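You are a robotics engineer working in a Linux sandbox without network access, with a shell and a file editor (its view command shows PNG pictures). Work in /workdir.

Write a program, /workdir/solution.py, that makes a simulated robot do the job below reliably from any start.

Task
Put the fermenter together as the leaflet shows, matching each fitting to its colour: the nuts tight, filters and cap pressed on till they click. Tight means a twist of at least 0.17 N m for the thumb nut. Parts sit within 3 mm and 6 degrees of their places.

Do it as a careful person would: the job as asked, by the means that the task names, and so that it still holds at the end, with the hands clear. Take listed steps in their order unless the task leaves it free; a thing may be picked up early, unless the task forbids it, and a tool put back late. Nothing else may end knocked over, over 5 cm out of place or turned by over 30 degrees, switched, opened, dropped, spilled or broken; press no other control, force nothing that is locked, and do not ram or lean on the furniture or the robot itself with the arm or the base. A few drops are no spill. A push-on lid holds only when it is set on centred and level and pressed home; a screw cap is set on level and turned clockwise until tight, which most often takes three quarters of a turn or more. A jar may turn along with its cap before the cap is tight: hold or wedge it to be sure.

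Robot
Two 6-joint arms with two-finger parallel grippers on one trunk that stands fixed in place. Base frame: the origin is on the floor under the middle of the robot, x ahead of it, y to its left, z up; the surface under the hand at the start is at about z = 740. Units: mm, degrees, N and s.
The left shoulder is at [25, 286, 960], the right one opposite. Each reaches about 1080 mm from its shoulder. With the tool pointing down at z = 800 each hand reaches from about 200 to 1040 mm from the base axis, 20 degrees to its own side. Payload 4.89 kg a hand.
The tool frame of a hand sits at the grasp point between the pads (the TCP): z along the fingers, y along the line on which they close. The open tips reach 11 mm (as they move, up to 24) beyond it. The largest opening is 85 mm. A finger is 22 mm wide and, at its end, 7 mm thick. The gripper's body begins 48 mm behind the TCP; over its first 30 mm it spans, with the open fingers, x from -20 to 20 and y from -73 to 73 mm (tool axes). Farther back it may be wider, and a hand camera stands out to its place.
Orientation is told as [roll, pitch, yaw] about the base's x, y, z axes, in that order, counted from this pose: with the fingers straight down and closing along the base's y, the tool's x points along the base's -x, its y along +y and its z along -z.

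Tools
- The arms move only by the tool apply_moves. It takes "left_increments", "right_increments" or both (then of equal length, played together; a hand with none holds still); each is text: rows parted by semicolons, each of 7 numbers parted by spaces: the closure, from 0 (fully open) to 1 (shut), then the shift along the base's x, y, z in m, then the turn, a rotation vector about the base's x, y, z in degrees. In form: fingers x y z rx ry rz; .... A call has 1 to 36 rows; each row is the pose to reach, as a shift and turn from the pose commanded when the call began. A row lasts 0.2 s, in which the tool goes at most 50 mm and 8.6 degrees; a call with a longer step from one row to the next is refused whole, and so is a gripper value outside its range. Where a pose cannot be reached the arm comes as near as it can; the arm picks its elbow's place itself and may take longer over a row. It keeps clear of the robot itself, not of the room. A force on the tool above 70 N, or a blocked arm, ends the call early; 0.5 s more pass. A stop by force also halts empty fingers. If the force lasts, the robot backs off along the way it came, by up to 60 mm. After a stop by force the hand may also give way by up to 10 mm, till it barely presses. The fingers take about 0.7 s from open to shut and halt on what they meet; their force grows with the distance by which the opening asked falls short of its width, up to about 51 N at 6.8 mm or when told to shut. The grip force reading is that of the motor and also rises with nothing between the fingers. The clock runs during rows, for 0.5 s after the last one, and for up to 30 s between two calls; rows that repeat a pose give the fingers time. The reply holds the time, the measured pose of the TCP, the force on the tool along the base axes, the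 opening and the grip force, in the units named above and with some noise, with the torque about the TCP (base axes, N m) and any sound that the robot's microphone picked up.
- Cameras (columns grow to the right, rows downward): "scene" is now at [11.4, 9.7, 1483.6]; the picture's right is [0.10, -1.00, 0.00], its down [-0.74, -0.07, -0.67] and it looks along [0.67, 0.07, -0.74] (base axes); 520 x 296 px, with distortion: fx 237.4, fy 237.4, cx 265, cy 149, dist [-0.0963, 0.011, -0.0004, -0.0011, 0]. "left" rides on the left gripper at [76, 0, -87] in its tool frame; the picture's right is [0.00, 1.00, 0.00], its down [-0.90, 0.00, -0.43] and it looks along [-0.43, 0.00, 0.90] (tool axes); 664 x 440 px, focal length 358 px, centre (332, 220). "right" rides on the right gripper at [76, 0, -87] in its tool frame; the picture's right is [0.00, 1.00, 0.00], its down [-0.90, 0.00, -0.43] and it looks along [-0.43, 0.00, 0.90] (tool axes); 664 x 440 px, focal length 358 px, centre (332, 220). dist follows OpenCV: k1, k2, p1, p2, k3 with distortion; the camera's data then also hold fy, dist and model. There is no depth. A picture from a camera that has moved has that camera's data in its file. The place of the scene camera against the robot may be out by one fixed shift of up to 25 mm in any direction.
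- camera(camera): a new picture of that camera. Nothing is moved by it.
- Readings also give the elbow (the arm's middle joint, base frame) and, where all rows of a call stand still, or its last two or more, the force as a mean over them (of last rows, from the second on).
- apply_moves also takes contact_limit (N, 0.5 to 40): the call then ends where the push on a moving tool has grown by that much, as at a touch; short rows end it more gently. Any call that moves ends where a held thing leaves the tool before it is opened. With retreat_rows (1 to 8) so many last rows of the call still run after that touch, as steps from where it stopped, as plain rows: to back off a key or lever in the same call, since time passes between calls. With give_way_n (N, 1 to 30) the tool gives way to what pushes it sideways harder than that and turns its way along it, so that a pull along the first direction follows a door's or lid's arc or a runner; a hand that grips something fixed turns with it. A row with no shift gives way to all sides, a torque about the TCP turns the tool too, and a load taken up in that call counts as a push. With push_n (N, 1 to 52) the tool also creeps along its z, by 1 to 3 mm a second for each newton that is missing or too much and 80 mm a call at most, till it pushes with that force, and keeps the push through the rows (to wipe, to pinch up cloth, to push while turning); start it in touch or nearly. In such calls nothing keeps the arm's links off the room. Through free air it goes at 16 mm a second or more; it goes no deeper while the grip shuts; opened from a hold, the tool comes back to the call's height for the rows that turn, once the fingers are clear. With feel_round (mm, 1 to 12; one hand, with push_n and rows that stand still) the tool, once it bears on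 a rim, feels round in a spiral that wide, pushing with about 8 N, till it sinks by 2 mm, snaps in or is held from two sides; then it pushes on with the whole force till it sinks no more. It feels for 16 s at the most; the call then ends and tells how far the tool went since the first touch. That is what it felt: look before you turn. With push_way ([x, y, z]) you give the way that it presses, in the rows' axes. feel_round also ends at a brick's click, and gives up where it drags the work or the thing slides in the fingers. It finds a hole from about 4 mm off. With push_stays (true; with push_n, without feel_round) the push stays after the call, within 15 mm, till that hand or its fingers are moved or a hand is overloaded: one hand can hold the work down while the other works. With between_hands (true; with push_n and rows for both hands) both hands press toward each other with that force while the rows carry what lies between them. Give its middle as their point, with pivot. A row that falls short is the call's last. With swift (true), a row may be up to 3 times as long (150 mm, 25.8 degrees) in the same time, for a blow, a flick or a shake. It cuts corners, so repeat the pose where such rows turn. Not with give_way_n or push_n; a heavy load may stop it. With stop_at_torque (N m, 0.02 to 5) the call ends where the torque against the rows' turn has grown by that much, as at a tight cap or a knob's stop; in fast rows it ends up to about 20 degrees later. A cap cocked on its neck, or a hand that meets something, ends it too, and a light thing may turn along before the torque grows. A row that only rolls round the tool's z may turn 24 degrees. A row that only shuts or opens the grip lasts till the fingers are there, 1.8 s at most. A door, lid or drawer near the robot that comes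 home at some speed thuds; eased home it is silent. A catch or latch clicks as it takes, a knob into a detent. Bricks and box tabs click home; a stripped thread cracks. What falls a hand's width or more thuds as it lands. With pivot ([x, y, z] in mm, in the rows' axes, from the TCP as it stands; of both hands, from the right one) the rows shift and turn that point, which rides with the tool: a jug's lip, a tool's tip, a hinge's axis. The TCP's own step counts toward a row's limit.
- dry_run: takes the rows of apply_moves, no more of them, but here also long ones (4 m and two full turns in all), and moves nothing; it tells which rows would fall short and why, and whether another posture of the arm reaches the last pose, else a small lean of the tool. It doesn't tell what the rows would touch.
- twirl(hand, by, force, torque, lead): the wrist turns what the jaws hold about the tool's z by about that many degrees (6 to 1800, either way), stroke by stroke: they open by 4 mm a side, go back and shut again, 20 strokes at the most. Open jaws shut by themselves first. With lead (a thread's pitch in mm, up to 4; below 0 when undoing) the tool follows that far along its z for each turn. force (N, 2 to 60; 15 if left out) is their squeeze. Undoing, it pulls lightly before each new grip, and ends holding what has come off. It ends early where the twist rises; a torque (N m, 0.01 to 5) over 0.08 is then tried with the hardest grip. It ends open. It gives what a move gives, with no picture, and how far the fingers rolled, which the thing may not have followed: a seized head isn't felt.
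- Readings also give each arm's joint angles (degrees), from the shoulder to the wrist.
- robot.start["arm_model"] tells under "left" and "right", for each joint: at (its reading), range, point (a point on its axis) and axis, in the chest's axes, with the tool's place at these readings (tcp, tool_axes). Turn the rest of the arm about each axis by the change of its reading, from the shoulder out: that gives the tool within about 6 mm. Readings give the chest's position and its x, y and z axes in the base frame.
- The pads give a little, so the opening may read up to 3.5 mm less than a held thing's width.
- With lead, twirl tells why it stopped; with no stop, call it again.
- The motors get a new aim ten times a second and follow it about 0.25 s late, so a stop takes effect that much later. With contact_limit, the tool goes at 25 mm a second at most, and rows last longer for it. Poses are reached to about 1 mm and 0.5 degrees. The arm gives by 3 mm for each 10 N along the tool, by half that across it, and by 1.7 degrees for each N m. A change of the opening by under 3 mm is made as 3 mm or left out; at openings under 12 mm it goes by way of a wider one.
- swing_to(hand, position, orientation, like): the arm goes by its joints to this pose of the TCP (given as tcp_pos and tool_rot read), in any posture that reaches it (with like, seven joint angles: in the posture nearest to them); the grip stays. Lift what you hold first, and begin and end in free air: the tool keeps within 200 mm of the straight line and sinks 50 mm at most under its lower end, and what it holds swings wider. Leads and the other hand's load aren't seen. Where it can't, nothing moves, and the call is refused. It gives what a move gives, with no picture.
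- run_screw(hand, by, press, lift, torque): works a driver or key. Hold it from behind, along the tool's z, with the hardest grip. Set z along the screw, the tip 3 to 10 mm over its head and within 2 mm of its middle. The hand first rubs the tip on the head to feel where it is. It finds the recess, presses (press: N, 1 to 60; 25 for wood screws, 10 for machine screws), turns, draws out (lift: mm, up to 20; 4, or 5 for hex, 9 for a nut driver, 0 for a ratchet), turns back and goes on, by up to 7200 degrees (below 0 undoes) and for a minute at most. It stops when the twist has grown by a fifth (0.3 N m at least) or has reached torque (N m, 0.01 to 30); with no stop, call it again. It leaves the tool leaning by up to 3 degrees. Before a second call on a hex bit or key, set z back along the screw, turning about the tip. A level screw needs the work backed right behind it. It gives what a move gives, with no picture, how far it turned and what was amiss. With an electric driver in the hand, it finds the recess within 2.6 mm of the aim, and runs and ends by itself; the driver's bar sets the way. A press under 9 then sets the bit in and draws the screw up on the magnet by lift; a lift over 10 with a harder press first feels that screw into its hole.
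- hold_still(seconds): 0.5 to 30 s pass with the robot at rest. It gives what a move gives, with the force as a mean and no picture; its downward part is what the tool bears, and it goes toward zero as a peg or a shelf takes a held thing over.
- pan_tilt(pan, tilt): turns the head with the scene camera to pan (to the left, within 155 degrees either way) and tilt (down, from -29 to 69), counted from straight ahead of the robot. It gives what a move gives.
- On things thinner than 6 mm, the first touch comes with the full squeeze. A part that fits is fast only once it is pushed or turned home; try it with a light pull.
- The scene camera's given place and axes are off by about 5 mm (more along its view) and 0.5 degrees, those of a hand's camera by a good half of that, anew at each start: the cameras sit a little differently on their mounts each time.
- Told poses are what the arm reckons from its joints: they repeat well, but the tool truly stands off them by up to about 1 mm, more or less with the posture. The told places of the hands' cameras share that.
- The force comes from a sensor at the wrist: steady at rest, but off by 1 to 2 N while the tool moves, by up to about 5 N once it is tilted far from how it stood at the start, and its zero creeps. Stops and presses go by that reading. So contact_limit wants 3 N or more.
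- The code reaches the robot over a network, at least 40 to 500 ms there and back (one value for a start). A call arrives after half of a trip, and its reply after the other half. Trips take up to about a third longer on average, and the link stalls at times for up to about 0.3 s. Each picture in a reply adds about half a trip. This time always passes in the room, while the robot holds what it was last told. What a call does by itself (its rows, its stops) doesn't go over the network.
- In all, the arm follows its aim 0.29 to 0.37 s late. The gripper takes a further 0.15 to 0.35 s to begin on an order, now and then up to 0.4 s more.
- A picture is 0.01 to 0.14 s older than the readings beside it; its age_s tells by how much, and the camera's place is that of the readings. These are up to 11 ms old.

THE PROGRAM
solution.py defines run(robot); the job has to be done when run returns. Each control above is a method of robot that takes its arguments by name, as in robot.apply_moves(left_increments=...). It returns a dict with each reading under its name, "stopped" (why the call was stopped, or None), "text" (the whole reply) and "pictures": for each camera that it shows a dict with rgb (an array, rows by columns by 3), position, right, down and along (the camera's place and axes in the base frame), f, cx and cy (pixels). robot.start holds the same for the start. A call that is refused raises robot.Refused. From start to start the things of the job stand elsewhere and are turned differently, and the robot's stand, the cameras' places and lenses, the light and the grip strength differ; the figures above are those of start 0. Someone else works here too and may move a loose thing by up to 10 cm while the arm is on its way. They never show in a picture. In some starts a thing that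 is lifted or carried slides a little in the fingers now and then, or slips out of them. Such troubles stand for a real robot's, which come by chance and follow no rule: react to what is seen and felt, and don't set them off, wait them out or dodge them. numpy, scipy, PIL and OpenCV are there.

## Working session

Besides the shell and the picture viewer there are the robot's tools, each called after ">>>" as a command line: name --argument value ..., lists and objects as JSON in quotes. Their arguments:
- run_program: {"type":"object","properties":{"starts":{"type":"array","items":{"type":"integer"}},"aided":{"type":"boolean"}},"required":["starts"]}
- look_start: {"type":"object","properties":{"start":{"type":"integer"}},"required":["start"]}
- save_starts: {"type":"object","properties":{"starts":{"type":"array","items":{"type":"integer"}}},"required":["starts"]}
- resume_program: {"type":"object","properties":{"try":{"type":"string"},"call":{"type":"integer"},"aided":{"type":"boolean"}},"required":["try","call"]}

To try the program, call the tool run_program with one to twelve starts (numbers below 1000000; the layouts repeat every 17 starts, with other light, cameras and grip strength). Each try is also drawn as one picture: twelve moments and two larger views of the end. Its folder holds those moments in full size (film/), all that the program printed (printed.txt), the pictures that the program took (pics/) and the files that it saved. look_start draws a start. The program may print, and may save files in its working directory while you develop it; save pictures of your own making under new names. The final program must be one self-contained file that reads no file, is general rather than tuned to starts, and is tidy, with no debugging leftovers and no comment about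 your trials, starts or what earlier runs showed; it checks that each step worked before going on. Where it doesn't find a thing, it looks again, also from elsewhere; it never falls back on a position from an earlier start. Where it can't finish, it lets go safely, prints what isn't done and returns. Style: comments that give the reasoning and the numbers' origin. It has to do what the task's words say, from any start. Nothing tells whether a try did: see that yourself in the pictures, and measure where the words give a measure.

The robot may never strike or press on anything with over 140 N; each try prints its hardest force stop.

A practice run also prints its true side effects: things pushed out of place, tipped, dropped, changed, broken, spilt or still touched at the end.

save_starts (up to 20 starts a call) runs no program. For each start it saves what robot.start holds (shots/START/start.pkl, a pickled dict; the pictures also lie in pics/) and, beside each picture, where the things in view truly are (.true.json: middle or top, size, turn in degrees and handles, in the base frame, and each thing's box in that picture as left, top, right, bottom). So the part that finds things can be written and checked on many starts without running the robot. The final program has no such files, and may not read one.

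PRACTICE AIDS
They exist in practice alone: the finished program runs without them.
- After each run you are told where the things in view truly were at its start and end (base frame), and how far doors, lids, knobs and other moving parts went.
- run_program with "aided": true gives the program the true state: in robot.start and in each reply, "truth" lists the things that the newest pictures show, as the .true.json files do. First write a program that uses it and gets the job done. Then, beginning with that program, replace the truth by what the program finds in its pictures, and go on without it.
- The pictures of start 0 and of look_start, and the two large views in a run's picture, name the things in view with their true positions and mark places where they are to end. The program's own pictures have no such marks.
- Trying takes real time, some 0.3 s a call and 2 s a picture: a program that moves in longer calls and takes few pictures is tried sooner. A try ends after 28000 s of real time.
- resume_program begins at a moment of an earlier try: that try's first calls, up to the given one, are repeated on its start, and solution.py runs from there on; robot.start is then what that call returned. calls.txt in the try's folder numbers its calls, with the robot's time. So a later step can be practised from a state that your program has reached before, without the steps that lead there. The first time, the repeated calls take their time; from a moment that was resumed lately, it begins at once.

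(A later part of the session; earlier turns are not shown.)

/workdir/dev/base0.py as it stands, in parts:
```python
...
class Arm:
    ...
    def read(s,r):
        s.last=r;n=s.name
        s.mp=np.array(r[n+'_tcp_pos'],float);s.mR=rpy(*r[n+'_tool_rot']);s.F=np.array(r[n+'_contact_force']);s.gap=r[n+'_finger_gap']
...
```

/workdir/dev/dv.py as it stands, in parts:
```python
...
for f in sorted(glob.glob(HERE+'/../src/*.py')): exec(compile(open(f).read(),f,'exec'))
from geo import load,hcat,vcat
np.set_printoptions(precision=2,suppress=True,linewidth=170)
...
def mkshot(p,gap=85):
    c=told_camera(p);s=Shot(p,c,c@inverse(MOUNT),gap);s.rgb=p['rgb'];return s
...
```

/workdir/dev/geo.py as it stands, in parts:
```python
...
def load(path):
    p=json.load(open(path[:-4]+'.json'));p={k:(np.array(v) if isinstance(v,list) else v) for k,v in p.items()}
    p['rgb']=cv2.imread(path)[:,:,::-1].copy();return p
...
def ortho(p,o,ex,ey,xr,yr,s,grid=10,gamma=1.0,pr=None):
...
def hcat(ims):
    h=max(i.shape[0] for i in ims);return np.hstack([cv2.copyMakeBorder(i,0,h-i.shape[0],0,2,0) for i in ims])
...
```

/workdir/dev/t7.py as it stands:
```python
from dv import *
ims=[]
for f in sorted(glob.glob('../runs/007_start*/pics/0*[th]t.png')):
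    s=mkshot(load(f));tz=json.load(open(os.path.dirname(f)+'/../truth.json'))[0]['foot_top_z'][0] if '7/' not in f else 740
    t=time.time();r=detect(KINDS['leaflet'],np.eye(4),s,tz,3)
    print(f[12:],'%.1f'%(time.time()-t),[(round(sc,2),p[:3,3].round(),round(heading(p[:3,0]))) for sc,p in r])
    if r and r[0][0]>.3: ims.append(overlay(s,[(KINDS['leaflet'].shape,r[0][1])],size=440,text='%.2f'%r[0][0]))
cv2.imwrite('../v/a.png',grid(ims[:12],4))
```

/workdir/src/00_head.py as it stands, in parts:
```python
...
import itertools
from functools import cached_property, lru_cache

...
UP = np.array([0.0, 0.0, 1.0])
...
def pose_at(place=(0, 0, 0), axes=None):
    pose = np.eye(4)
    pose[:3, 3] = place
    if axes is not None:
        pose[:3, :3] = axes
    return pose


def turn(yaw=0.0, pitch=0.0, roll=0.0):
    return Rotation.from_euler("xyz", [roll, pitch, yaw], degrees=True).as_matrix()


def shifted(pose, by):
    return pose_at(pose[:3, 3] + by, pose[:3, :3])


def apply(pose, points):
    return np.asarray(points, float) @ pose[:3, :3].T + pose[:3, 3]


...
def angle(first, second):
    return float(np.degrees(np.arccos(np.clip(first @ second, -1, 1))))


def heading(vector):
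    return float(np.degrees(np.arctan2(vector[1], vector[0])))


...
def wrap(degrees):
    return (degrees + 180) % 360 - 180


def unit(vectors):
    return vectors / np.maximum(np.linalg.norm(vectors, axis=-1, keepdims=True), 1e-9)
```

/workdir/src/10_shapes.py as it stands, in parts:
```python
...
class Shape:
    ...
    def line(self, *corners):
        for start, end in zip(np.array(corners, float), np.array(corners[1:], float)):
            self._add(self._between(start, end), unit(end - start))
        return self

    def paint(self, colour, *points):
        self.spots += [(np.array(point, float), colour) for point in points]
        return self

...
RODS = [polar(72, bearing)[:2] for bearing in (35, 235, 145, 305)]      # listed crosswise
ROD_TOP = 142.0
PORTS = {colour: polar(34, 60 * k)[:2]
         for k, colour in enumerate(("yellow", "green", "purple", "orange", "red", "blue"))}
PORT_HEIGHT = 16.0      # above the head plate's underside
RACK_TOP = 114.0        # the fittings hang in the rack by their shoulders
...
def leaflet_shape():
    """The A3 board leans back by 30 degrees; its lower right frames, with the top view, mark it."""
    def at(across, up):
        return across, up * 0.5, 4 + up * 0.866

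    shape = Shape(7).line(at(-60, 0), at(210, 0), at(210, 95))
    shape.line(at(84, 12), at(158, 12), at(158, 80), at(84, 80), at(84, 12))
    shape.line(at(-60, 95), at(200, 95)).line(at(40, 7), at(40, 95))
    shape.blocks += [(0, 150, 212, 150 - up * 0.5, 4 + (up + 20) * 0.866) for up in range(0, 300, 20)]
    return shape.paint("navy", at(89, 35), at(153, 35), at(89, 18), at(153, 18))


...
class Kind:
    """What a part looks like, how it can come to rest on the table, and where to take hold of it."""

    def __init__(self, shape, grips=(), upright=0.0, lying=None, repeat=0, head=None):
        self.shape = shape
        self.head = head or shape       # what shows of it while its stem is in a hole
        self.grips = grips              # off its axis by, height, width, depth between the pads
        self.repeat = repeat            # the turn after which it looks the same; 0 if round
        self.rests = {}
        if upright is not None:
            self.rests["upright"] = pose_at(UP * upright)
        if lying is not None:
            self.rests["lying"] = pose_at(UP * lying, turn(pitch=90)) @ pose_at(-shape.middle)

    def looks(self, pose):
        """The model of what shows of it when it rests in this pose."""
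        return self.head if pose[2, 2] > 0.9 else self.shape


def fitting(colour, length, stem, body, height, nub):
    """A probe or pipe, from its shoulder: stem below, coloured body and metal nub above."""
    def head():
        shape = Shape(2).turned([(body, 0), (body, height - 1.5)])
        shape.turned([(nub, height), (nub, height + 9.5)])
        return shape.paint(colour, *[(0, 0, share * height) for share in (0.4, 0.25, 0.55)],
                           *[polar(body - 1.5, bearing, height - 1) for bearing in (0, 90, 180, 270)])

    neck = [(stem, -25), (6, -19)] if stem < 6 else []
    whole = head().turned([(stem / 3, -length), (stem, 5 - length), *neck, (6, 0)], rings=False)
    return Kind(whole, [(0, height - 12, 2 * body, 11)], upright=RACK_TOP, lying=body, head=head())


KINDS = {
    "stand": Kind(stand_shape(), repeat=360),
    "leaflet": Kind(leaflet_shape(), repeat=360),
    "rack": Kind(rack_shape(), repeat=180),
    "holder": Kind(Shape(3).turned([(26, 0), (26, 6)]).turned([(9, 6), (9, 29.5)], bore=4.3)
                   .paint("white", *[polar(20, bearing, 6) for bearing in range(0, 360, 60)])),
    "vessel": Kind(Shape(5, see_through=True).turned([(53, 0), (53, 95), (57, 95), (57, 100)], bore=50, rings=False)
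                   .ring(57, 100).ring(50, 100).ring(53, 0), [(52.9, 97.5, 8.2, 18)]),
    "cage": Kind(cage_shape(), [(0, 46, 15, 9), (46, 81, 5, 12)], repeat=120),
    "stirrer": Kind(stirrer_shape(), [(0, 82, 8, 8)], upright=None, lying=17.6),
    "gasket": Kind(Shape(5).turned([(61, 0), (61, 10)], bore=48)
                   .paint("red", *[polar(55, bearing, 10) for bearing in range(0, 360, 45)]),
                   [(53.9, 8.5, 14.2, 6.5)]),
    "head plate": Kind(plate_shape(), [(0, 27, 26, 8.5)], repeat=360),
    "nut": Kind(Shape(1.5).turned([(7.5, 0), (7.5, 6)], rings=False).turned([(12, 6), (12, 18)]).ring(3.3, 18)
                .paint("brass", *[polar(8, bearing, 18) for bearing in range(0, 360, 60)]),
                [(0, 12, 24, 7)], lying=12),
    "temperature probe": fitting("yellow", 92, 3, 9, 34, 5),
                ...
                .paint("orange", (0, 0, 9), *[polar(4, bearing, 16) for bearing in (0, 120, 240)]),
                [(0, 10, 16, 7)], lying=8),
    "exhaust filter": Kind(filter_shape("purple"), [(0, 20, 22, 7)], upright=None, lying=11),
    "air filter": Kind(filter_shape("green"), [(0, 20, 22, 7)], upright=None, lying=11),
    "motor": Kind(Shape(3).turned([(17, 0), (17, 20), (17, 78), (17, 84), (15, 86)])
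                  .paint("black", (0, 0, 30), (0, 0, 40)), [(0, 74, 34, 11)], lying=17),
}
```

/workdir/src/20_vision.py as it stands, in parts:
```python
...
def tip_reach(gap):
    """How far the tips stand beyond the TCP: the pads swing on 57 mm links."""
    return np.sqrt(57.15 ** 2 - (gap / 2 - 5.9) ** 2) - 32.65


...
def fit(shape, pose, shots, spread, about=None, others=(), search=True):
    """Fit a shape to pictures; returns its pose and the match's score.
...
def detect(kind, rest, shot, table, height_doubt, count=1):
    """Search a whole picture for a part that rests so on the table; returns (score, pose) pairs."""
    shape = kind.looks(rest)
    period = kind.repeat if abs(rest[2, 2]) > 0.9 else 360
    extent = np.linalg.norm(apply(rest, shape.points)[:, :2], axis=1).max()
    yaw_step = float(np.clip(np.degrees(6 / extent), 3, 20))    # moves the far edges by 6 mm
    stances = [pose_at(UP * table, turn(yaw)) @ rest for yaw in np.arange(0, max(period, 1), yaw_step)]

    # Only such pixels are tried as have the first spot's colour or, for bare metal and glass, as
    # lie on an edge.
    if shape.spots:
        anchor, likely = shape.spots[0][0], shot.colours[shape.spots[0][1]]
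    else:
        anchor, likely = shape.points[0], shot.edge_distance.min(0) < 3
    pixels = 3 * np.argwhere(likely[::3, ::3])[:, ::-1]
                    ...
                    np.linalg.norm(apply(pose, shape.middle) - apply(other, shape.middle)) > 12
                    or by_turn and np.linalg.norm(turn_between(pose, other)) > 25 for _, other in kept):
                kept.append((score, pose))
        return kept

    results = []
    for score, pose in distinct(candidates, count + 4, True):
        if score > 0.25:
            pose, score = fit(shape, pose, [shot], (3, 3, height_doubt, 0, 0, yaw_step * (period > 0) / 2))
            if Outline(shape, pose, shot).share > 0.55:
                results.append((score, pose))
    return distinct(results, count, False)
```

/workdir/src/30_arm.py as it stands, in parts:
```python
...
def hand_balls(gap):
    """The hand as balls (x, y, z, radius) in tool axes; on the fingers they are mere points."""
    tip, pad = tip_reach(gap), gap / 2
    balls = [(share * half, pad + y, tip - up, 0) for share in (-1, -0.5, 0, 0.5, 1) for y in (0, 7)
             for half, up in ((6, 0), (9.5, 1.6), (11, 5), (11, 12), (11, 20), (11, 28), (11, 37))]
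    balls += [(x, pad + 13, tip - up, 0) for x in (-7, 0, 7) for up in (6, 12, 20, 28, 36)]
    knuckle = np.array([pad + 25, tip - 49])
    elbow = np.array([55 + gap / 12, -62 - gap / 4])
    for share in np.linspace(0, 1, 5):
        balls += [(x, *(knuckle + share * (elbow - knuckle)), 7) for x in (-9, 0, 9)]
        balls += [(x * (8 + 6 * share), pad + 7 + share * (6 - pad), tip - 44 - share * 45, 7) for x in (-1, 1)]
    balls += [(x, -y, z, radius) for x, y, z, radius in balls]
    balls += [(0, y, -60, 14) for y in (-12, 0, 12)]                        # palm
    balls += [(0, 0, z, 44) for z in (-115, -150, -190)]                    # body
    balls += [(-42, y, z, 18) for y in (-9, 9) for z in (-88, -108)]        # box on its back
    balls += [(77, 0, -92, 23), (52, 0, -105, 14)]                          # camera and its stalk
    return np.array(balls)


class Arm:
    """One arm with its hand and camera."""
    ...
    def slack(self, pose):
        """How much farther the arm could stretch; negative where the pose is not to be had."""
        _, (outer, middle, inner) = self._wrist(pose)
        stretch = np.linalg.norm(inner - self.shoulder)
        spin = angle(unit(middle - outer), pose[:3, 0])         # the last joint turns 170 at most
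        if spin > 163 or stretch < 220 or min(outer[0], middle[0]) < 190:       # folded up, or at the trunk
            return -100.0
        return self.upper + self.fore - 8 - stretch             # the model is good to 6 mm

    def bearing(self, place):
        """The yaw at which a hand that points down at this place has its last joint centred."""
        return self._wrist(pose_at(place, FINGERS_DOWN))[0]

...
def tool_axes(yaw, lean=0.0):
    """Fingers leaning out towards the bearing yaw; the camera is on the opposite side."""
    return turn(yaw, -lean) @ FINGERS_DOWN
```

View /workdir/v/a.png

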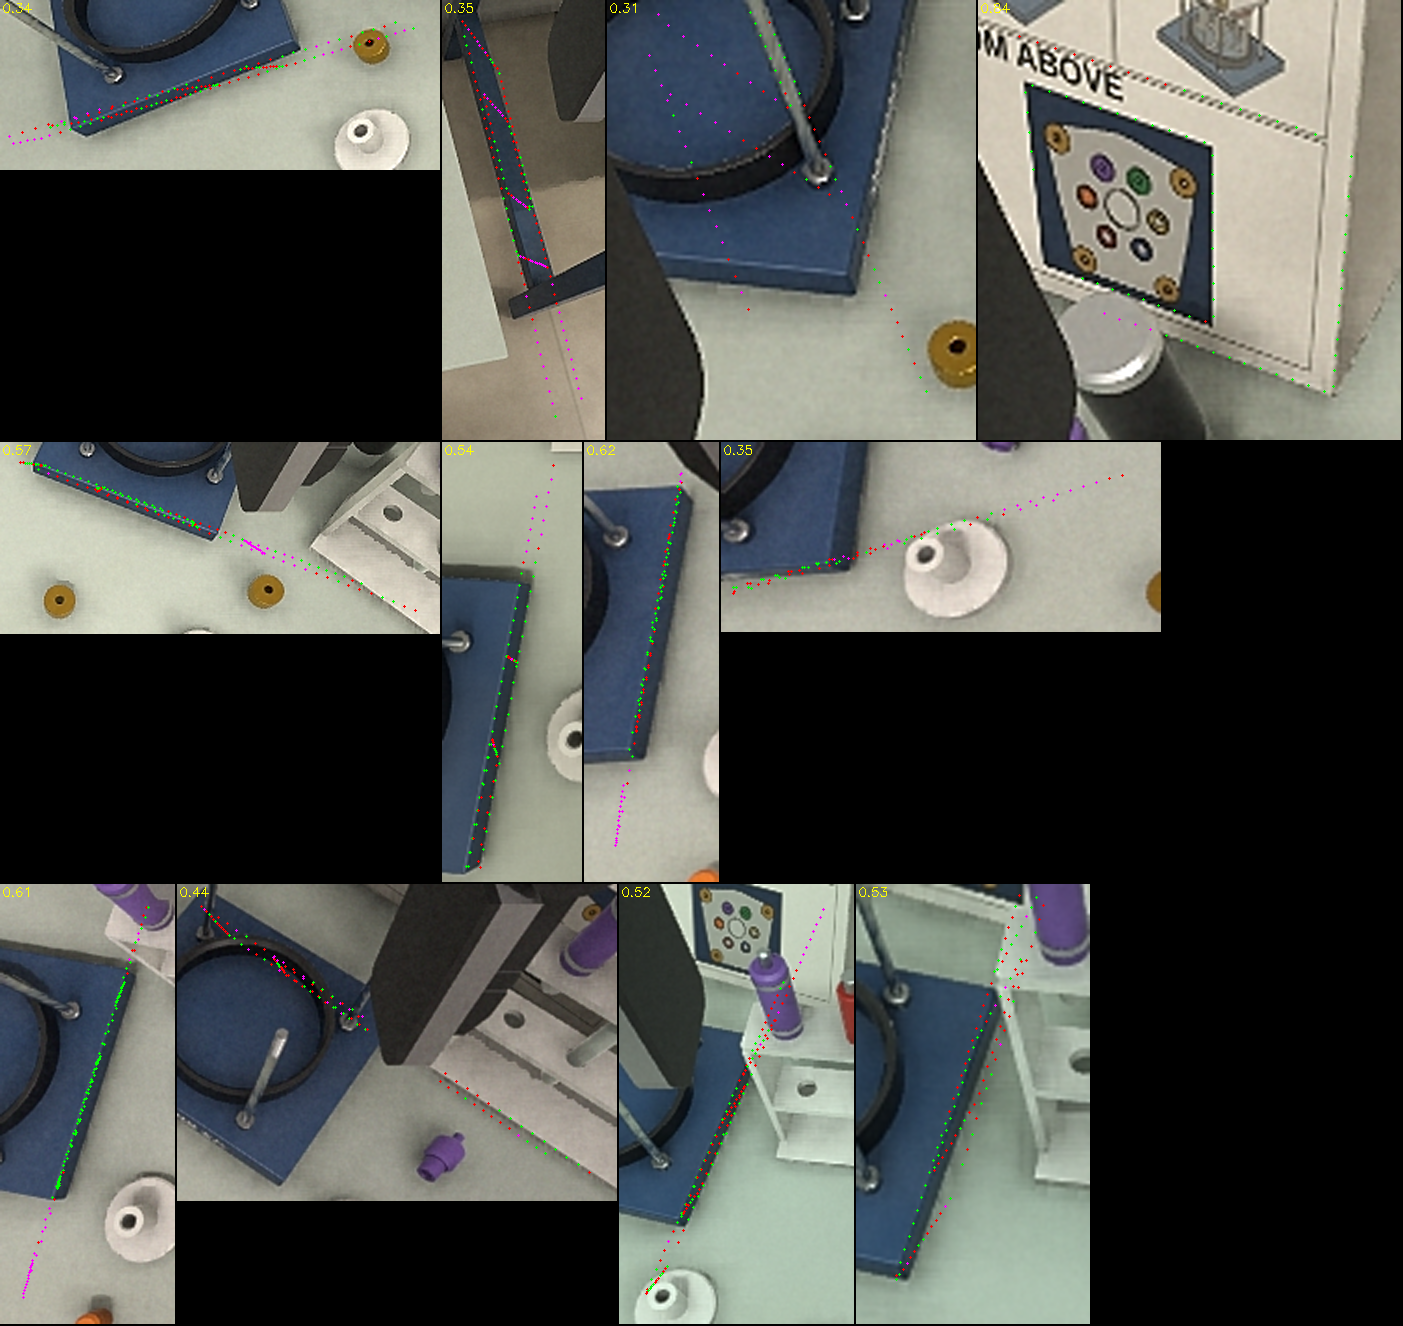

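```bash
cd /workdir && python3 - <<'E'
p='src/10_shapes.py';s=open(p).read()
s=s.replace('''lying=None, repeat=0, head=None):''','''lying=None, repeat=0, head=None, yaws=None):''')
s=s.replace('''        self.rests = {}
''','''        self.yaws = yaws or (0, repeat)         # the turns in which it is looked for when upright
        self.rests = {}
''')
s=s.replace('''Kind(leaflet_shape(), repeat=360),''','''Kind(leaflet_shape(), repeat=360, yaws=(-130, -50)),     # it faces its reader''')
open(p,'w').write(s)
p='src/20_vision.py';s=open(p).read()
s=s.replace('''    period = kind.repeat if abs(rest[2, 2]) > 0.9 else 360
''','''    first, last = kind.yaws if abs(rest[2, 2]) > 0.9 else (0, 360)
''').replace("np.arange(0, max(period, 1), yaw_step)","np.arange(first, last + 1, yaw_step)").replace("(period > 0)","(last > first)")
open(p,'w').write(s)
E
cd dev && python3 t7.py | grep -v '\[\]'; cat > t8.py <<'E'
from dv import *
from geo import ortho
ims=[]
for f in ['../runs/007_start11/pics/027_right.png','../runs/007_start11/pics/019_left.png']:
    s=mkshot(load(f));sh=KINDS['leaflet'].shape
    p,sc=fit(sh,pose_at((815,407,748),turn(-85)),[s],(5,5,2,0,0,2));print(p[:3,3],sc)
    ims.append(ortho(load(f),apply(p,[0,0,4]),p[:3,0],p[:3,:3]@[0,.5,.866],(60,220),(-10,110),5))
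cv2.imwrite('../v/a.png',hcat(ims))
E
python3 t8.py
```

```text
start11/pics/000_right.png 0.4 [(0.3, array([581., 440., 749.]), -63)]
start11/pics/007_right.png 0.3 [(0.16, array([ 659., -298.,  744.]), -76)]
start11/pics/027_right.png 0.4 [(0.84, array([816., 407., 748.]), -85)]
start11/pics/031_right.png 0.3 [(0.24, array([579., 450., 744.]), -61)]
start14/pics/007_right.png 0.4 [(0.23, array([620.,  50., 748.]), -115)]
start14/pics/025_right.png 0.3 [(0.32, array([559.,   6., 750.]), -64)]
start14/pics/028_right.png 0.4 [(0.3, array([572.,  54., 750.]), -95)]
start14/pics/032_right.png 0.3 [(0.32, array([577.,  80., 749.]), -97)]
start3/pics/000_right.png 0.3 [(0.29, array([590., 287., 738.]), -67)]
start3/pics/027_right.png 0.4 [(0.27, array([594., 275., 737.]), -86)]
start3/pics/031_right.png 0.3 [(0.28, array([602., 304., 734.]), -89)]
start7/pics/000_right.png 0.4 [(0.61, array([979., -22., 739.]), -108)]
start7/pics/007_right.png 0.3 [(0.21, array([919., -28., 739.]), -131)]
[815.39 406.25 749.42] 0.8250771760940552
[817.28 405.48 749.16] 0.8772293329238892
```

View /workdir/v/a.png

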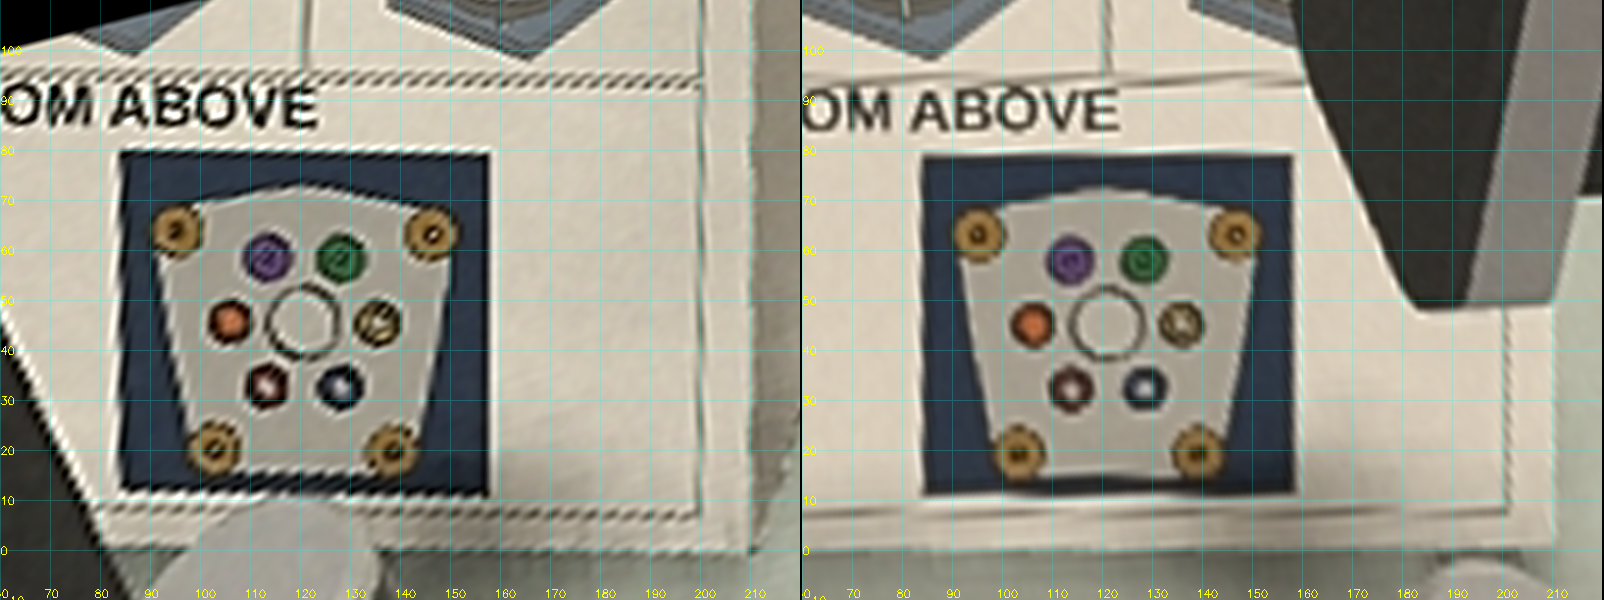

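```bash
cd /workdir && python3 - <<'E'
p='src/10_shapes.py';s=open(p).read()
s=s.replace('''    return shape.paint("navy", at(89, 35), at(153, 35), at(89, 18), at(153, 18))''','''    shape.paint("navy", at(89, 30), at(153, 30))
    return shape.paint("purple", at(113, 58)).paint("green", at(128, 58))''')
open(p,'w').write(s)
p='src/30_arm.py';s=open(p).read()
s=s.replace('''        if spin > 163 or stretch < 220 or min(outer[0], middle[0]) < 190:       # folded up, or at the trunk
            return -100.0
''','''        if spin > 163 or stretch < 220 or min(outer[0], middle[0]) < 190:       # folded up, or at the trunk
            return -100.0
        if min(np.hypot(*joint[:2] - self.home[:2, 3] * (1, -1)) for joint in (outer, middle, inner)) < 260:
            return -100.0                                       # the other hand waits there
''')
open(p,'w').write(s)
E
cat > src/40_bench.py <<'E'


# ------------------------------------------------------------------------ the bench, as known

class Thing:
    """Something on the table, as it was last seen."""

    def __init__(self, name, pose):
        self.name, self.kind, self.pose = name, KINDS[name], pose
        self.mounted = False

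    @property
    def middle(self):
        return apply(self.pose, self.kind.looks(self.pose).middle)

    @property
    def standing(self):
        return abs(self.pose[2, 2]) > 0.9

    def prisms(self):
        """Its bulk as columns: x, y, cos and sin of the yaw, half length and width, radius, bore, top."""
        shape, axis = self.kind.shape, self.pose[:3, 2]
        rows = []
        for x, y, z0, r0, z1, r1, bore in shape.cones + shape.bulk:
            centre, half, radius = apply(self.pose, (x, y, (z0 + z1) / 2)), (z1 - z0) / 2, max(r0, r1)
            level, steep = np.hypot(*axis[:2]), abs(axis[2])
            top = centre[2] + half * steep + radius * level
            if self.standing:
                rows.append((*centre[:2], 1, 0, 0, 0, radius, bore, top))
            else:
                rows.append((*centre[:2], *axis[:2] / level, half * level + radius * steep, radius, 0, 0, top))
        for x, y, length, width, top in shape.blocks:
            centre = apply(self.pose, (x, y, top))
            rows.append((*centre[:2], *unit(self.pose[:2, 0]), length, width, 0, 0, centre[2]))
        return rows


class Room:
    """The free space over the table.  Obstacles reach down to it, so straight up is always free."""

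    def __init__(self, things, table):
        self.table = table
        self.prisms = np.array([row for thing in things for row in thing.prisms()]).reshape(-1, 9)

    def around(self, balls):
        """The least distance from these balls to anything; distances over 40 aren't told apart."""
        reach = self.prisms[:, 4:7].sum(1, keepdims=True) + 40
        near = ((self.prisms[:, :2] > (balls[:, :2] - balls[:, 3:]).min(0) - reach)
                & (self.prisms[:, :2] < (balls[:, :2] + balls[:, 3:]).max(0) + reach)).all(1)
        x, y, cos, sin, length, width, radius, bore, top = self.prisms[near].T[:, :, None]
        dx, dy = balls[:, 0] - x, balls[:, 1] - y
        along, across = np.abs(dx * cos + dy * sin) - length, np.abs(dy * cos - dx * sin) - width
        core = np.hypot(np.maximum(along, 0), np.maximum(across, 0)) + np.minimum(np.maximum(along, across), 0)
        beside, above = np.maximum(core - radius, np.where(bore > 0, bore - core, -1e3)), balls[:, 2] - top
        apart = np.where((beside > 0) & (above > 0), np.hypot(beside, above), np.maximum(beside, above))
        return float(min((apart - balls[:, 3]).min(initial=40), (balls[:, 2] - balls[:, 3]).min() - self.table))


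# ------------------------------------------------------------------------------ grasp planning

@dataclass
class Grasp:
    pose: np.ndarray        # of the tool, in the part's axes
    width: float
    point: np.ndarray       # where the pads press on the part, in tool axes
    cost: float

    def turned(self, yaw):
        return Grasp(pose_at(axes=turn(yaw)) @ self.pose, self.width, self.point, self.cost)


@dataclass
class Plan:
    cost: float
    arm: Arm
    grasp: Grasp
    goal: np.ndarray        # the part's pose at the end, turned as suits the arm


YAWS = np.arange(0, 360, 10)
YAW_POSES = [pose_at(axes=turn(yaw)) for yaw in YAWS]
PICK_PLAY, PLACE_PLAY = 11, 7       # how much wider than the part the fingers open


def grasps(kind):
    """The pads close across the part's axis, and the hand may tilt about their line."""
    for off_axis, height, width, full_depth in kind.grips:
        for side, tilt, share in itertools.product((1, -1) if off_axis else (1,),
                                                   (0, 10, -10, 20, -20, 30, -30, 45, -45, 60, -60, 75, -75, 90, -90),
                                                   (1, 0.6)):
            axes, point = tool_axes(0, tilt), UP * (tip_reach(width) - share * full_depth)
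            pose = pose_at((0, side * off_axis, height) - axes @ point, axes)
            yield Grasp(pose, width, point, 2 * (1 - share))


def stance_costs(arm, grasp, pose, rooms, play, lift):
    """What it costs, for each of the yaws, to have the hand on a part in this pose; inf if it can't."""
    costs = np.full(len(YAWS), np.inf)
    for k, yaw in enumerate(YAW_POSES):
        tool = pose @ yaw @ grasp.pose
        if tool[2, 2] > -0.49 or abs(tool[2, 1]) > 0.12:        # leans over 60, or one pad is lower
            continue
        if min(arm.slack(tool), arm.slack(shifted(tool, UP * lift))) < 0:
            continue
        balls = arm.balls(tool, grasp.width + play)
        own, others = (room.around(balls) for room in rooms)
        if min(own, others) > 0.7:
            costs[k] = (angle(tool[:3, 2], -UP) / 25 + 6 / (others + 1)
                        + 1.5 * max(0, -tool[2, 0])             # a low camera sees little
                        + max(0, 25 - arm.slack(shifted(tool, UP * (lift + 40)))) / 40
                        + (wrap(heading(-tool[:3, 0]) - arm.bearing(tool[:3, 3])) / 180) ** 2)
    return costs


def best_plan(arms, thing, goal, entry, others, table, keyed=True):
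    """The arm and grasp that take a thing to this goal most easily, or None.

    entry is how far it has to come straight down there.  Unless it is keyed, it may end in any turn.
    """
    crowd = Room(others, -np.inf)
    here, there = ((Room([Thing(thing.name, pose)], table), crowd) for pose in (thing.pose, goal))
    period = thing.kind.repeat if keyed and thing.kind.repeat else YAWS[1]
    mismatch = np.where((YAWS[:, None] - YAWS) % period, np.inf, 0)
    best = None
    for arm, grasp in itertools.product(arms, grasps(thing.kind)):
        leans = sum(angle((pose @ grasp.pose)[:3, 2], -UP) for pose in (thing.pose, goal) if pose[2, 2] > 0.9)
        if best and best.cost < grasp.cost + leans / 25:
            continue
        pick = stance_costs(arm, grasp, thing.pose, here, PICK_PLAY, draw_out(thing))
        if np.isfinite(pick).any():
            costs = grasp.cost + mismatch + pick[:, None] + stance_costs(arm, grasp, goal, there, PLACE_PLAY, entry + 8)
            first, last = np.unravel_index(np.argmin(costs), costs.shape)
            if costs[first, last] < (best.cost if best else np.inf):
                best = Plan(costs[first, last], arm, grasp.turned(YAWS[first]), goal @ YAW_POSES[last - first])
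    return best


def draw_out(thing):
    """How far it has to be lifted straight up: a stem must leave its hole."""
    return 15 - thing.standing * min(0, *[cone[2] for cone in thing.kind.shape.cones])
E
cat > dev/t9.py <<'E'
from dv import *
from multiprocessing import Pool
NAMES={'fermenter stand':'stand','glass vessel':'vessel','baffle cage':'cage','stirrer motor':'motor','thumb nut':'nut'}
class R: pass
def one(s):
    st=pickle.load(open(f'../shots/{s}/start.pkl','rb'));r=R();r.start=st
    arms=[Arm(r,'left'),Arm(r,'right')];seen={}
    for f in sorted(glob.glob(f'../shots/{s}/**/*.true.json',recursive=True)):
        d=json.load(open(f));d=d if isinstance(d,list) else d.get('things',d)
        for t in d: seen[(t['name'],round(t['centre'][0]),round(t['centre'][1]))]=t
    tz=[t for t in seen.values() if 'stand' in t['name']][0]['foot_top_z'][0];T=[]
    for t in seen.values():
        n=NAMES.get(t['name'],t['name']);T.append(Thing(n,pose_at((*t['centre'][:2],tz),turn(t['yaw']))@list(KINDS[n].rests.values())[0]))
    return s,[(t['name'][-5:],t['yaw']) for t in seen.values() if t['name'][-5:] in('stand','plate',' cage','irrer')]
for s in (0,3,7,11,14): print(one(s))
for s,f in((11,'019_left'),(11,'012_left'),(14,'016_left'),(14,'020_left')):
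    sh=mkshot(load(f'../runs/007_start{s}/pics/{f}.png'))
    print(s,[(n,round(sc,2),round(heading(p[:3,0] if n!='stirrer' else p[:3,2]))) for n in('stand','head plate','cage','stirrer') for sc,p in detect(KINDS[n],list(KINDS[n].rests.values())[0],sh,748,3)])
E
sed -i 's/^from functools import cached_property/from dataclasses import dataclass\nfrom functools import cached_property/; /^from scipy.optimize/d' src/00_head.py
sed -i 's/^from geo import load,hcat,vcat/from geo import load,hcat,vcat\nlog=print/' dev/dv.py; cd dev; python3 t9.py
```

```text
(0, [('stand', -94.0), (' cage', -174.0), ('irrer', -18.0), ('plate', -153.0)])
(3, [('stand', -86.0), (' cage', -48.0), ('irrer', 98.0), ('plate', 3.0)])
(7, [('stand', 77.0), (' cage', 110.0), ('irrer', -159.0), ('plate', -8.0)])
(11, [('stand', 27.0), (' cage', 116.0), ('irrer', 159.0), ('plate', 38.0)])
(14, [('stand', -99.0), (' cage', -56.0), ('irrer', 55.0), ('plate', -2.0)])
11 [('stand', 0.76, 27), ('cage', 0.4, 28), ('stirrer', 0.41, 106)]
11 [('head plate', 0.89, 38), ('cage', 0.72, 24), ('stirrer', 0.45, -52)]
14 [('stand', 0.3, 177), ('head plate', 0.88, -1), ('cage', 0.68, 95), ('stirrer', 0.66, -35)]
14 [('stand', 0.78, -99), ('cage', 0.37, 92), ('stirrer', 0.26, 34)]
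```

```bash
cd /workdir && cat > src/45_steps.py <<'E'


# -------------------------------------------------------------------------- the leaflet's steps

@dataclass
class Step:
    part: str
    base: str               # the part by which its seat is found
    seat: tuple             # where its origin ends, in the base's axes
    entry: float            # how far above the seat it first can touch
    finish: str = "rest"    # or "screw", or "click"
    yaw: float = 0.0


def into_port(part, colour):
    return Step(part, "head plate", (*PORTS[colour], PORT_HEIGHT), -min(cone[2] for cone in KINDS[part].shape.cones))


STEPS = [
    Step("vessel", "stand", (0, 0, 18), ROD_TOP - 18),
    Step("cage", "vessel", (0, 0, 4), 96, yaw=30),
    Step("stirrer", "cage", (0, 0, 24), 25),
    Step("gasket", "vessel", (0, 0, 93), 7),
    Step("head plate", "stand", (0, 0, 121), 31),
    *[Step("nut", "head plate", (*rod, 6), 15, "screw") for rod in RODS],
    into_port("temperature probe", "yellow"),
    into_port("oxygen probe", "blue"),
    into_port("acidity probe", "red"),
    into_port("sampling pipe", "orange"),
    into_port("exhaust cooler", "purple"),
    into_port("air pipe", "green"),
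    Step("cap", "sampling pipe", (0, 0, 30), 10, "click"),
    Step("exhaust filter", "exhaust cooler", (0, 0, 52), 10, "click"),
    Step("air filter", "air pipe", (0, 0, 30), 10, "click"),
    Step("motor", "head plate", (0, 0, 14), 92),
]
E
cat >> src/40_bench.py <<'E'


def rack_under(fittings):
    """The rack, from the row of fittings that hang in it."""
    places = np.array([thing.pose[:3, 3] for thing in fittings])
    along = np.linalg.svd(places - places.mean(0))[2][0]
    return Thing("rack", pose_at(places.mean(0) - UP * RACK_TOP, turn(heading(along))))
E
cat > dev/t9.py <<'E'
from dv import *
from multiprocessing import Pool
NAMES={'fermenter stand':'stand','glass vessel':'vessel','baffle cage':'cage','stirrer motor':'motor','thumb nut':'nut'}
class R: pass
def one(s):
    st=pickle.load(open(f'../shots/{s}/start.pkl','rb'));r=R();r.start=st
    arms=[Arm(r,'left'),Arm(r,'right')];seen={}
    for f in sorted(glob.glob(f'../shots/{s}/**/*.true.json',recursive=True)):
        d=json.load(open(f));d=d if isinstance(d,list) else d.get('things',d)
        for t in d: seen[(t['name'],round(t['centre'][0]),round(t['centre'][1]))]=t
    tz=[t for t in seen.values() if 'stand' in t['name']][0]['foot_top_z'][0];T=[]
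    for t in seen.values():
        n=NAMES.get(t['name'],t['name']);T.append(Thing(n,pose_at((*t['centre'][:2],tz),turn(t['yaw']+{'cage':30,'stirrer':-90}.get(n,0)))@list(KINDS[n].rests.values())[0]))
    T.append(rack_under([t for t in T if t.kind.head is not t.kind.shape]))
    out=[];t0=time.time()
    for step in STEPS:
        c=[t for t in T if t.name==step.part and not t.mounted]
        if not c: continue
        th=c[0];goal=[t for t in T if t.name==step.base][0].pose@pose_at(step.seat,turn(step.yaw))
        p=best_plan(arms,th,goal,step.entry,[t for t in T if t is not th],tz)
        out.append(step.part[:4]+':'+('NONE' if not p else '%s%d/%.0f'%(p.arm.side[0],round(angle(p.grasp.pose[:3,2],-UP)),p.cost)))
        th.pose=goal;th.mounted=True
    return s,' '.join(out),round(time.time()-t0)
for r in Pool(2).imap(one,range(17)): print(*r)
E
cd dev && OMP_NUM_THREADS=1 python3 t9.py
```

```text
0 vess:l0/0 cage:NONE stir:NONE gask:l0/1 head:l0/1 nut:l0/1 nut:r0/1 nut:l10/3 temp:r0/1 oxyg:r0/1 acid:r0/2 samp:r0/2 exha:r0/1 air :r0/4 moto:l0/0 9
1 vess:l0/0 cage:NONE stir:l30/5 gask:l0/1 head:l0/1 nut:l0/1 nut:l0/1 nut:l0/1 temp:r0/1 oxyg:r0/1 acid:r0/1 samp:r0/2 exha:l0/1 air :r0/4 moto:r0/1 9
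2 vess:l0/0 cage:NONE stir:NONE gask:l0/1 head:l0/1 nut:l0/1 nut:l0/1 nut:l0/1 temp:l0/2 oxyg:r10/3 acid:l0/1 samp:l0/2 exha:l0/1 air :l20/7 moto:r20/3 8
3 vess:l0/0 cage:NONE stir:l60/6 gask:l0/1 head:l0/1 nut:l0/1 nut:r10/3 nut:l0/1 temp:r0/2 oxyg:r0/1 acid:l0/1 samp:l0/2 exha:l0/1 air :r10/6 moto:l0/0 8
4 vess:l0/0 cage:NONE stir:l45/6 gask:l0/1 head:l0/1 nut:l10/3 nut:l0/2 nut:l0/1 temp:l20/4 oxyg:r20/4 acid:l10/3 samp:l10/4 exha:l0/1 air :NONE moto:l10/2 9
5 vess:l0/0 cage:NONE stir:l60/5 gask:r0/1 head:l0/1 nut:l0/1 nut:r0/1 nut:r0/2 temp:r0/1 oxyg:r0/1 acid:l0/1 samp:r0/2 exha:l0/1 air :r0/4 moto:r0/0 8
6 vess:l0/0 cage:NONE stir:r30/5 gask:r0/1 head:l10/2 nut:l0/1 nut:l0/2 nut:l0/1 temp:l0/1 oxyg:r0/1 acid:l0/1 samp:r0/2 exha:l0/1 air :r0/4 moto:r0/0 8
7 vess:l0/1 cage:NONE stir:NONE gask:r0/1 head:l10/2 nut:l0/1 nut:r0/1 nut:r0/1 temp:r10/3 oxyg:r10/3 acid:r0/2 samp:r0/2 exha:r0/1 air :r0/4 moto:r10/2 7
8 vess:l0/0 cage:NONE stir:r30/5 gask:l0/1 head:l0/1 nut:l0/2 nut:l0/1 nut:l10/4 temp:l20/5 oxyg:r20/4 acid:l10/4 samp:l20/5 exha:l10/2 air :NONE moto:l0/0 8
9 vess:l0/0 cage:NONE stir:NONE gask:l0/1 head:l0/1 nut:l0/1 nut:l0/1 nut:l0/1 temp:l0/1 oxyg:l0/1 acid:l0/1 samp:l0/2 exha:l0/1 air :l0/4 moto:l0/0 6
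10 vess:l0/1 cage:NONE stir:l45/5 gask:l0/1 head:l0/2 nut:l10/3 nut:r0/2 nut:l0/1 temp:r30/5 oxyg:r30/6 acid:r20/4 samp:r10/4 exha:r10/3 air :NONE moto:l20/3 8
11 vess:l0/0 cage:NONE stir:r45/5 gask:l0/1 head:l0/1 nut:l0/1 nut:l0/1 nut:l0/1 temp:l0/1 oxyg:l0/1 acid:l0/1 samp:l0/2 exha:l0/1 air :l0/4 moto:l0/1 6
12 vess:l0/0 cage:NONE stir:r45/5 gask:l0/1 head:l0/1 nut:l0/1 nut:l0/1 nut:l0/1 temp:r0/1 oxyg:r0/1 acid:r0/1 samp:r0/2 exha:l0/1 air :r0/4 moto:l0/0 8
13 vess:l0/0 cage:NONE stir:r30/5 gask:l0/1 head:l0/1 nut:l0/1 nut:r0/1 nut:l0/1 temp:l10/3 oxyg:r20/4 acid:l0/2 samp:l10/3 exha:l0/1 air :l30/7 moto:r20/3 9
14 vess:l0/0 cage:NONE stir:r60/8 gask:l0/1 head:l0/1 nut:r0/1 nut:l0/1 nut:l0/2 temp:r0/1 oxyg:r0/1 acid:r0/1 samp:r0/2 exha:r0/1 air :r0/4 moto:r0/0 7
15 vess:l0/0 cage:NONE stir:r60/5 gask:l0/1 head:r0/1 nut:r0/1 nut:r0/1 nut:r0/1 temp:r0/1 oxyg:r0/1 acid:r0/1 samp:r0/2 exha:r0/1 air :r0/4 moto:r0/0 8
16 vess:l0/0 cage:NONE stir:l45/5 gask:l0/1 head:l0/1 nut:l0/1 nut:l0/1 nut:l10/4 temp:l10/3 oxyg:l20/4 acid:l0/2 samp:l10/3 exha:l0/1 air :l30/7 moto:l0/1 8
```

```bash
cd /workdir && python3 - <<'E'
p='src/10_shapes.py';s=open(p).read()
for a,b in [("# off its axis by, height, width, depth between the pads","# how far off its axis, upper end, width, length between the pads"),
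("[(0, height - 12, 2 * body, 11)]","[(0, height - 1, 2 * body, 20)]"),("[(52.9, 97.5, 8.2, 18)]","[(52.9, 100, 8.2, 22)]"),
("[(0, 46, 15, 9), (46, 81, 5, 12)]","[(0, 49, 15, 12), (46, 85, 5, 14)]"),("[(0, 82, 8, 8)]","[(0, 91, 8, 16)]"),("[(53.9, 8.5, 14.2, 6.5)]","[(53.9, 10, 14.2, 8)]"),
("[(0, 27, 26, 8.5)]","[(0, 32, 26, 13.5)]"),("[(0, 12, 24, 7)]","[(0, 18, 24, 13)]"),("[(0, 10, 16, 7)]","[(0, 17, 16, 13)]"),("[(0, 20, 22, 7)]","[(0, 27, 22, 14)]"),("[(0, 74, 34, 11)]","[(0, 85, 34, 22)]")]:
    assert a in s,a;s=s.replace(a,b)
open(p,'w').write(s)
p='src/30_arm.py';s=open(p).read()
a=s.index('    balls += [(x, pad + 13');b=s.index('    balls += [(x, -y, z')
s=s[:a]+'''    for share in np.linspace(0, 1, 9):                                      # the finger's back flares out
        balls += [(x * (7 + 6.5 * share), pad + 11 + 20 * share, tip - 7 - 40 * share, 0) for x in (-1, 0, 1)]
    knuckle = np.array([pad + 25.5, tip - 51])
    elbow = np.array([55 + gap / 12, -62 - gap / 4])
    for share in np.linspace(0, 1, 5):                                      # outer and inner link
        balls += [(x, *(knuckle + share * (elbow - knuckle)), 6.5) for x in (-7, 7)]
        balls += [(x, pad + 7.5 + share * (6 - pad), tip - 44.5 - share * 45, 6.5) for x in (-13, 13)]
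'''+s[b:]
open(p,'w').write(s)
p='src/40_bench.py';s=open(p).read()
s=s.replace('''    cost: float

    def turned(self, yaw):
        return Grasp(pose_at(axes=turn(yaw)) @ self.pose, self.width, self.point, self.cost)
''','''    opening: float          # of the fingers as they come
    cost: float
''')
s=s.replace("grasp.turned(YAWS[first])","replace(grasp, pose=YAW_POSES[first] @ grasp.pose)")
s=s.replace('''PICK_PLAY, PLACE_PLAY = 11, 7       # how much wider than the part the fingers open
''','''TILTS = sorted({sign * tilt for sign in (1, -1) for tilt in (0, 10, 20, 30, 45, 60, 75, 90)}, key=abs)
''')
a=s.index('    for off_axis, height, width, full_depth');b=s.index('def stance_costs')
s=s[:a]+'''    for off_axis, top, width, length in kind.grips:
        # Where room is short, the fingers take less of it and open less.
        for side, tilt, (share, play, cost) in itertools.product((1, -1) if off_axis else (1,), TILTS,
                                                                 ((1, 11, 0), (0.7, 7, 1))):
            depth = share * length / 2
            axes, point = tool_axes(0, tilt), UP * (tip_reach(width) - depth)
            pose = pose_at((0, side * off_axis, top - depth) - axes @ point, axes)
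            yield Grasp(pose, width, point, width + play, cost)


'''+s[b:]
s=s.replace("rooms, play, lift","rooms, lift").replace("grasp.width + play)\n        own","grasp.opening)\n        own").replace(" PICK_PLAY,","").replace(" PLACE_PLAY,","")
open(p,'w').write(s)
E
sed -i 's/^from dataclasses import dataclass/from dataclasses import dataclass, replace/' src/00_head.py; cd dev && OMP_NUM_THREADS=1 python3 t9.py | sed -E 's/ [a-z ]{3,4}:[lr]0\/[012]//g'
```

```text
0 cage:l0/3 stir:NONE nut:l10/2 air :r0/5 8
1 cage:l0/3 stir:l30/5 air :r0/4 8
2 cage:l0/3 stir:NONE oxyg:r10/3 air :r20/6 moto:r20/3 7
3 cage:l0/3 stir:l60/6 nut:r10/3 air :r10/5 7
4 cage:l0/3 stir:l45/6 nut:l10/3 temp:l20/4 oxyg:r20/4 acid:l10/3 samp:l10/4 air :l45/9 moto:l10/2 8
5 cage:l0/3 stir:l60/5 air :r0/4 7
6 cage:l0/3 stir:r30/5 head:l10/2 air :r0/4 6
7 cage:NONE stir:NONE head:l10/2 temp:r10/2 oxyg:r10/3 acid:r10/3 air :r0/4 moto:r10/2 7
8 cage:l0/3 stir:r30/5 nut:l10/4 temp:l20/5 oxyg:r20/4 acid:l10/4 samp:l20/4 exha:l10/2 air :l45/9 7
9 cage:l0/3 stir:NONE air :l0/4 5
10 cage:l0/3 stir:l45/5 nut:l10/2 temp:r30/5 oxyg:r30/5 acid:r20/4 samp:r10/4 exha:r10/3 air :r45/10 moto:l20/3 8
11 cage:l0/3 stir:r45/5 air :l0/4 6
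12 cage:l0/3 stir:r45/5 air :r0/4 7
13 cage:l0/3 stir:r30/5 temp:l10/3 oxyg:r20/3 samp:l10/3 air :l30/7 moto:r20/3 8
14 cage:l0/3 stir:l60/7 air :r0/4 6
15 cage:l0/3 stir:r45/5 air :r0/4 7
16 cage:l0/3 stir:l45/5 nut:l10/4 temp:l10/3 oxyg:l20/4 samp:l10/3 air :l30/7 7
```

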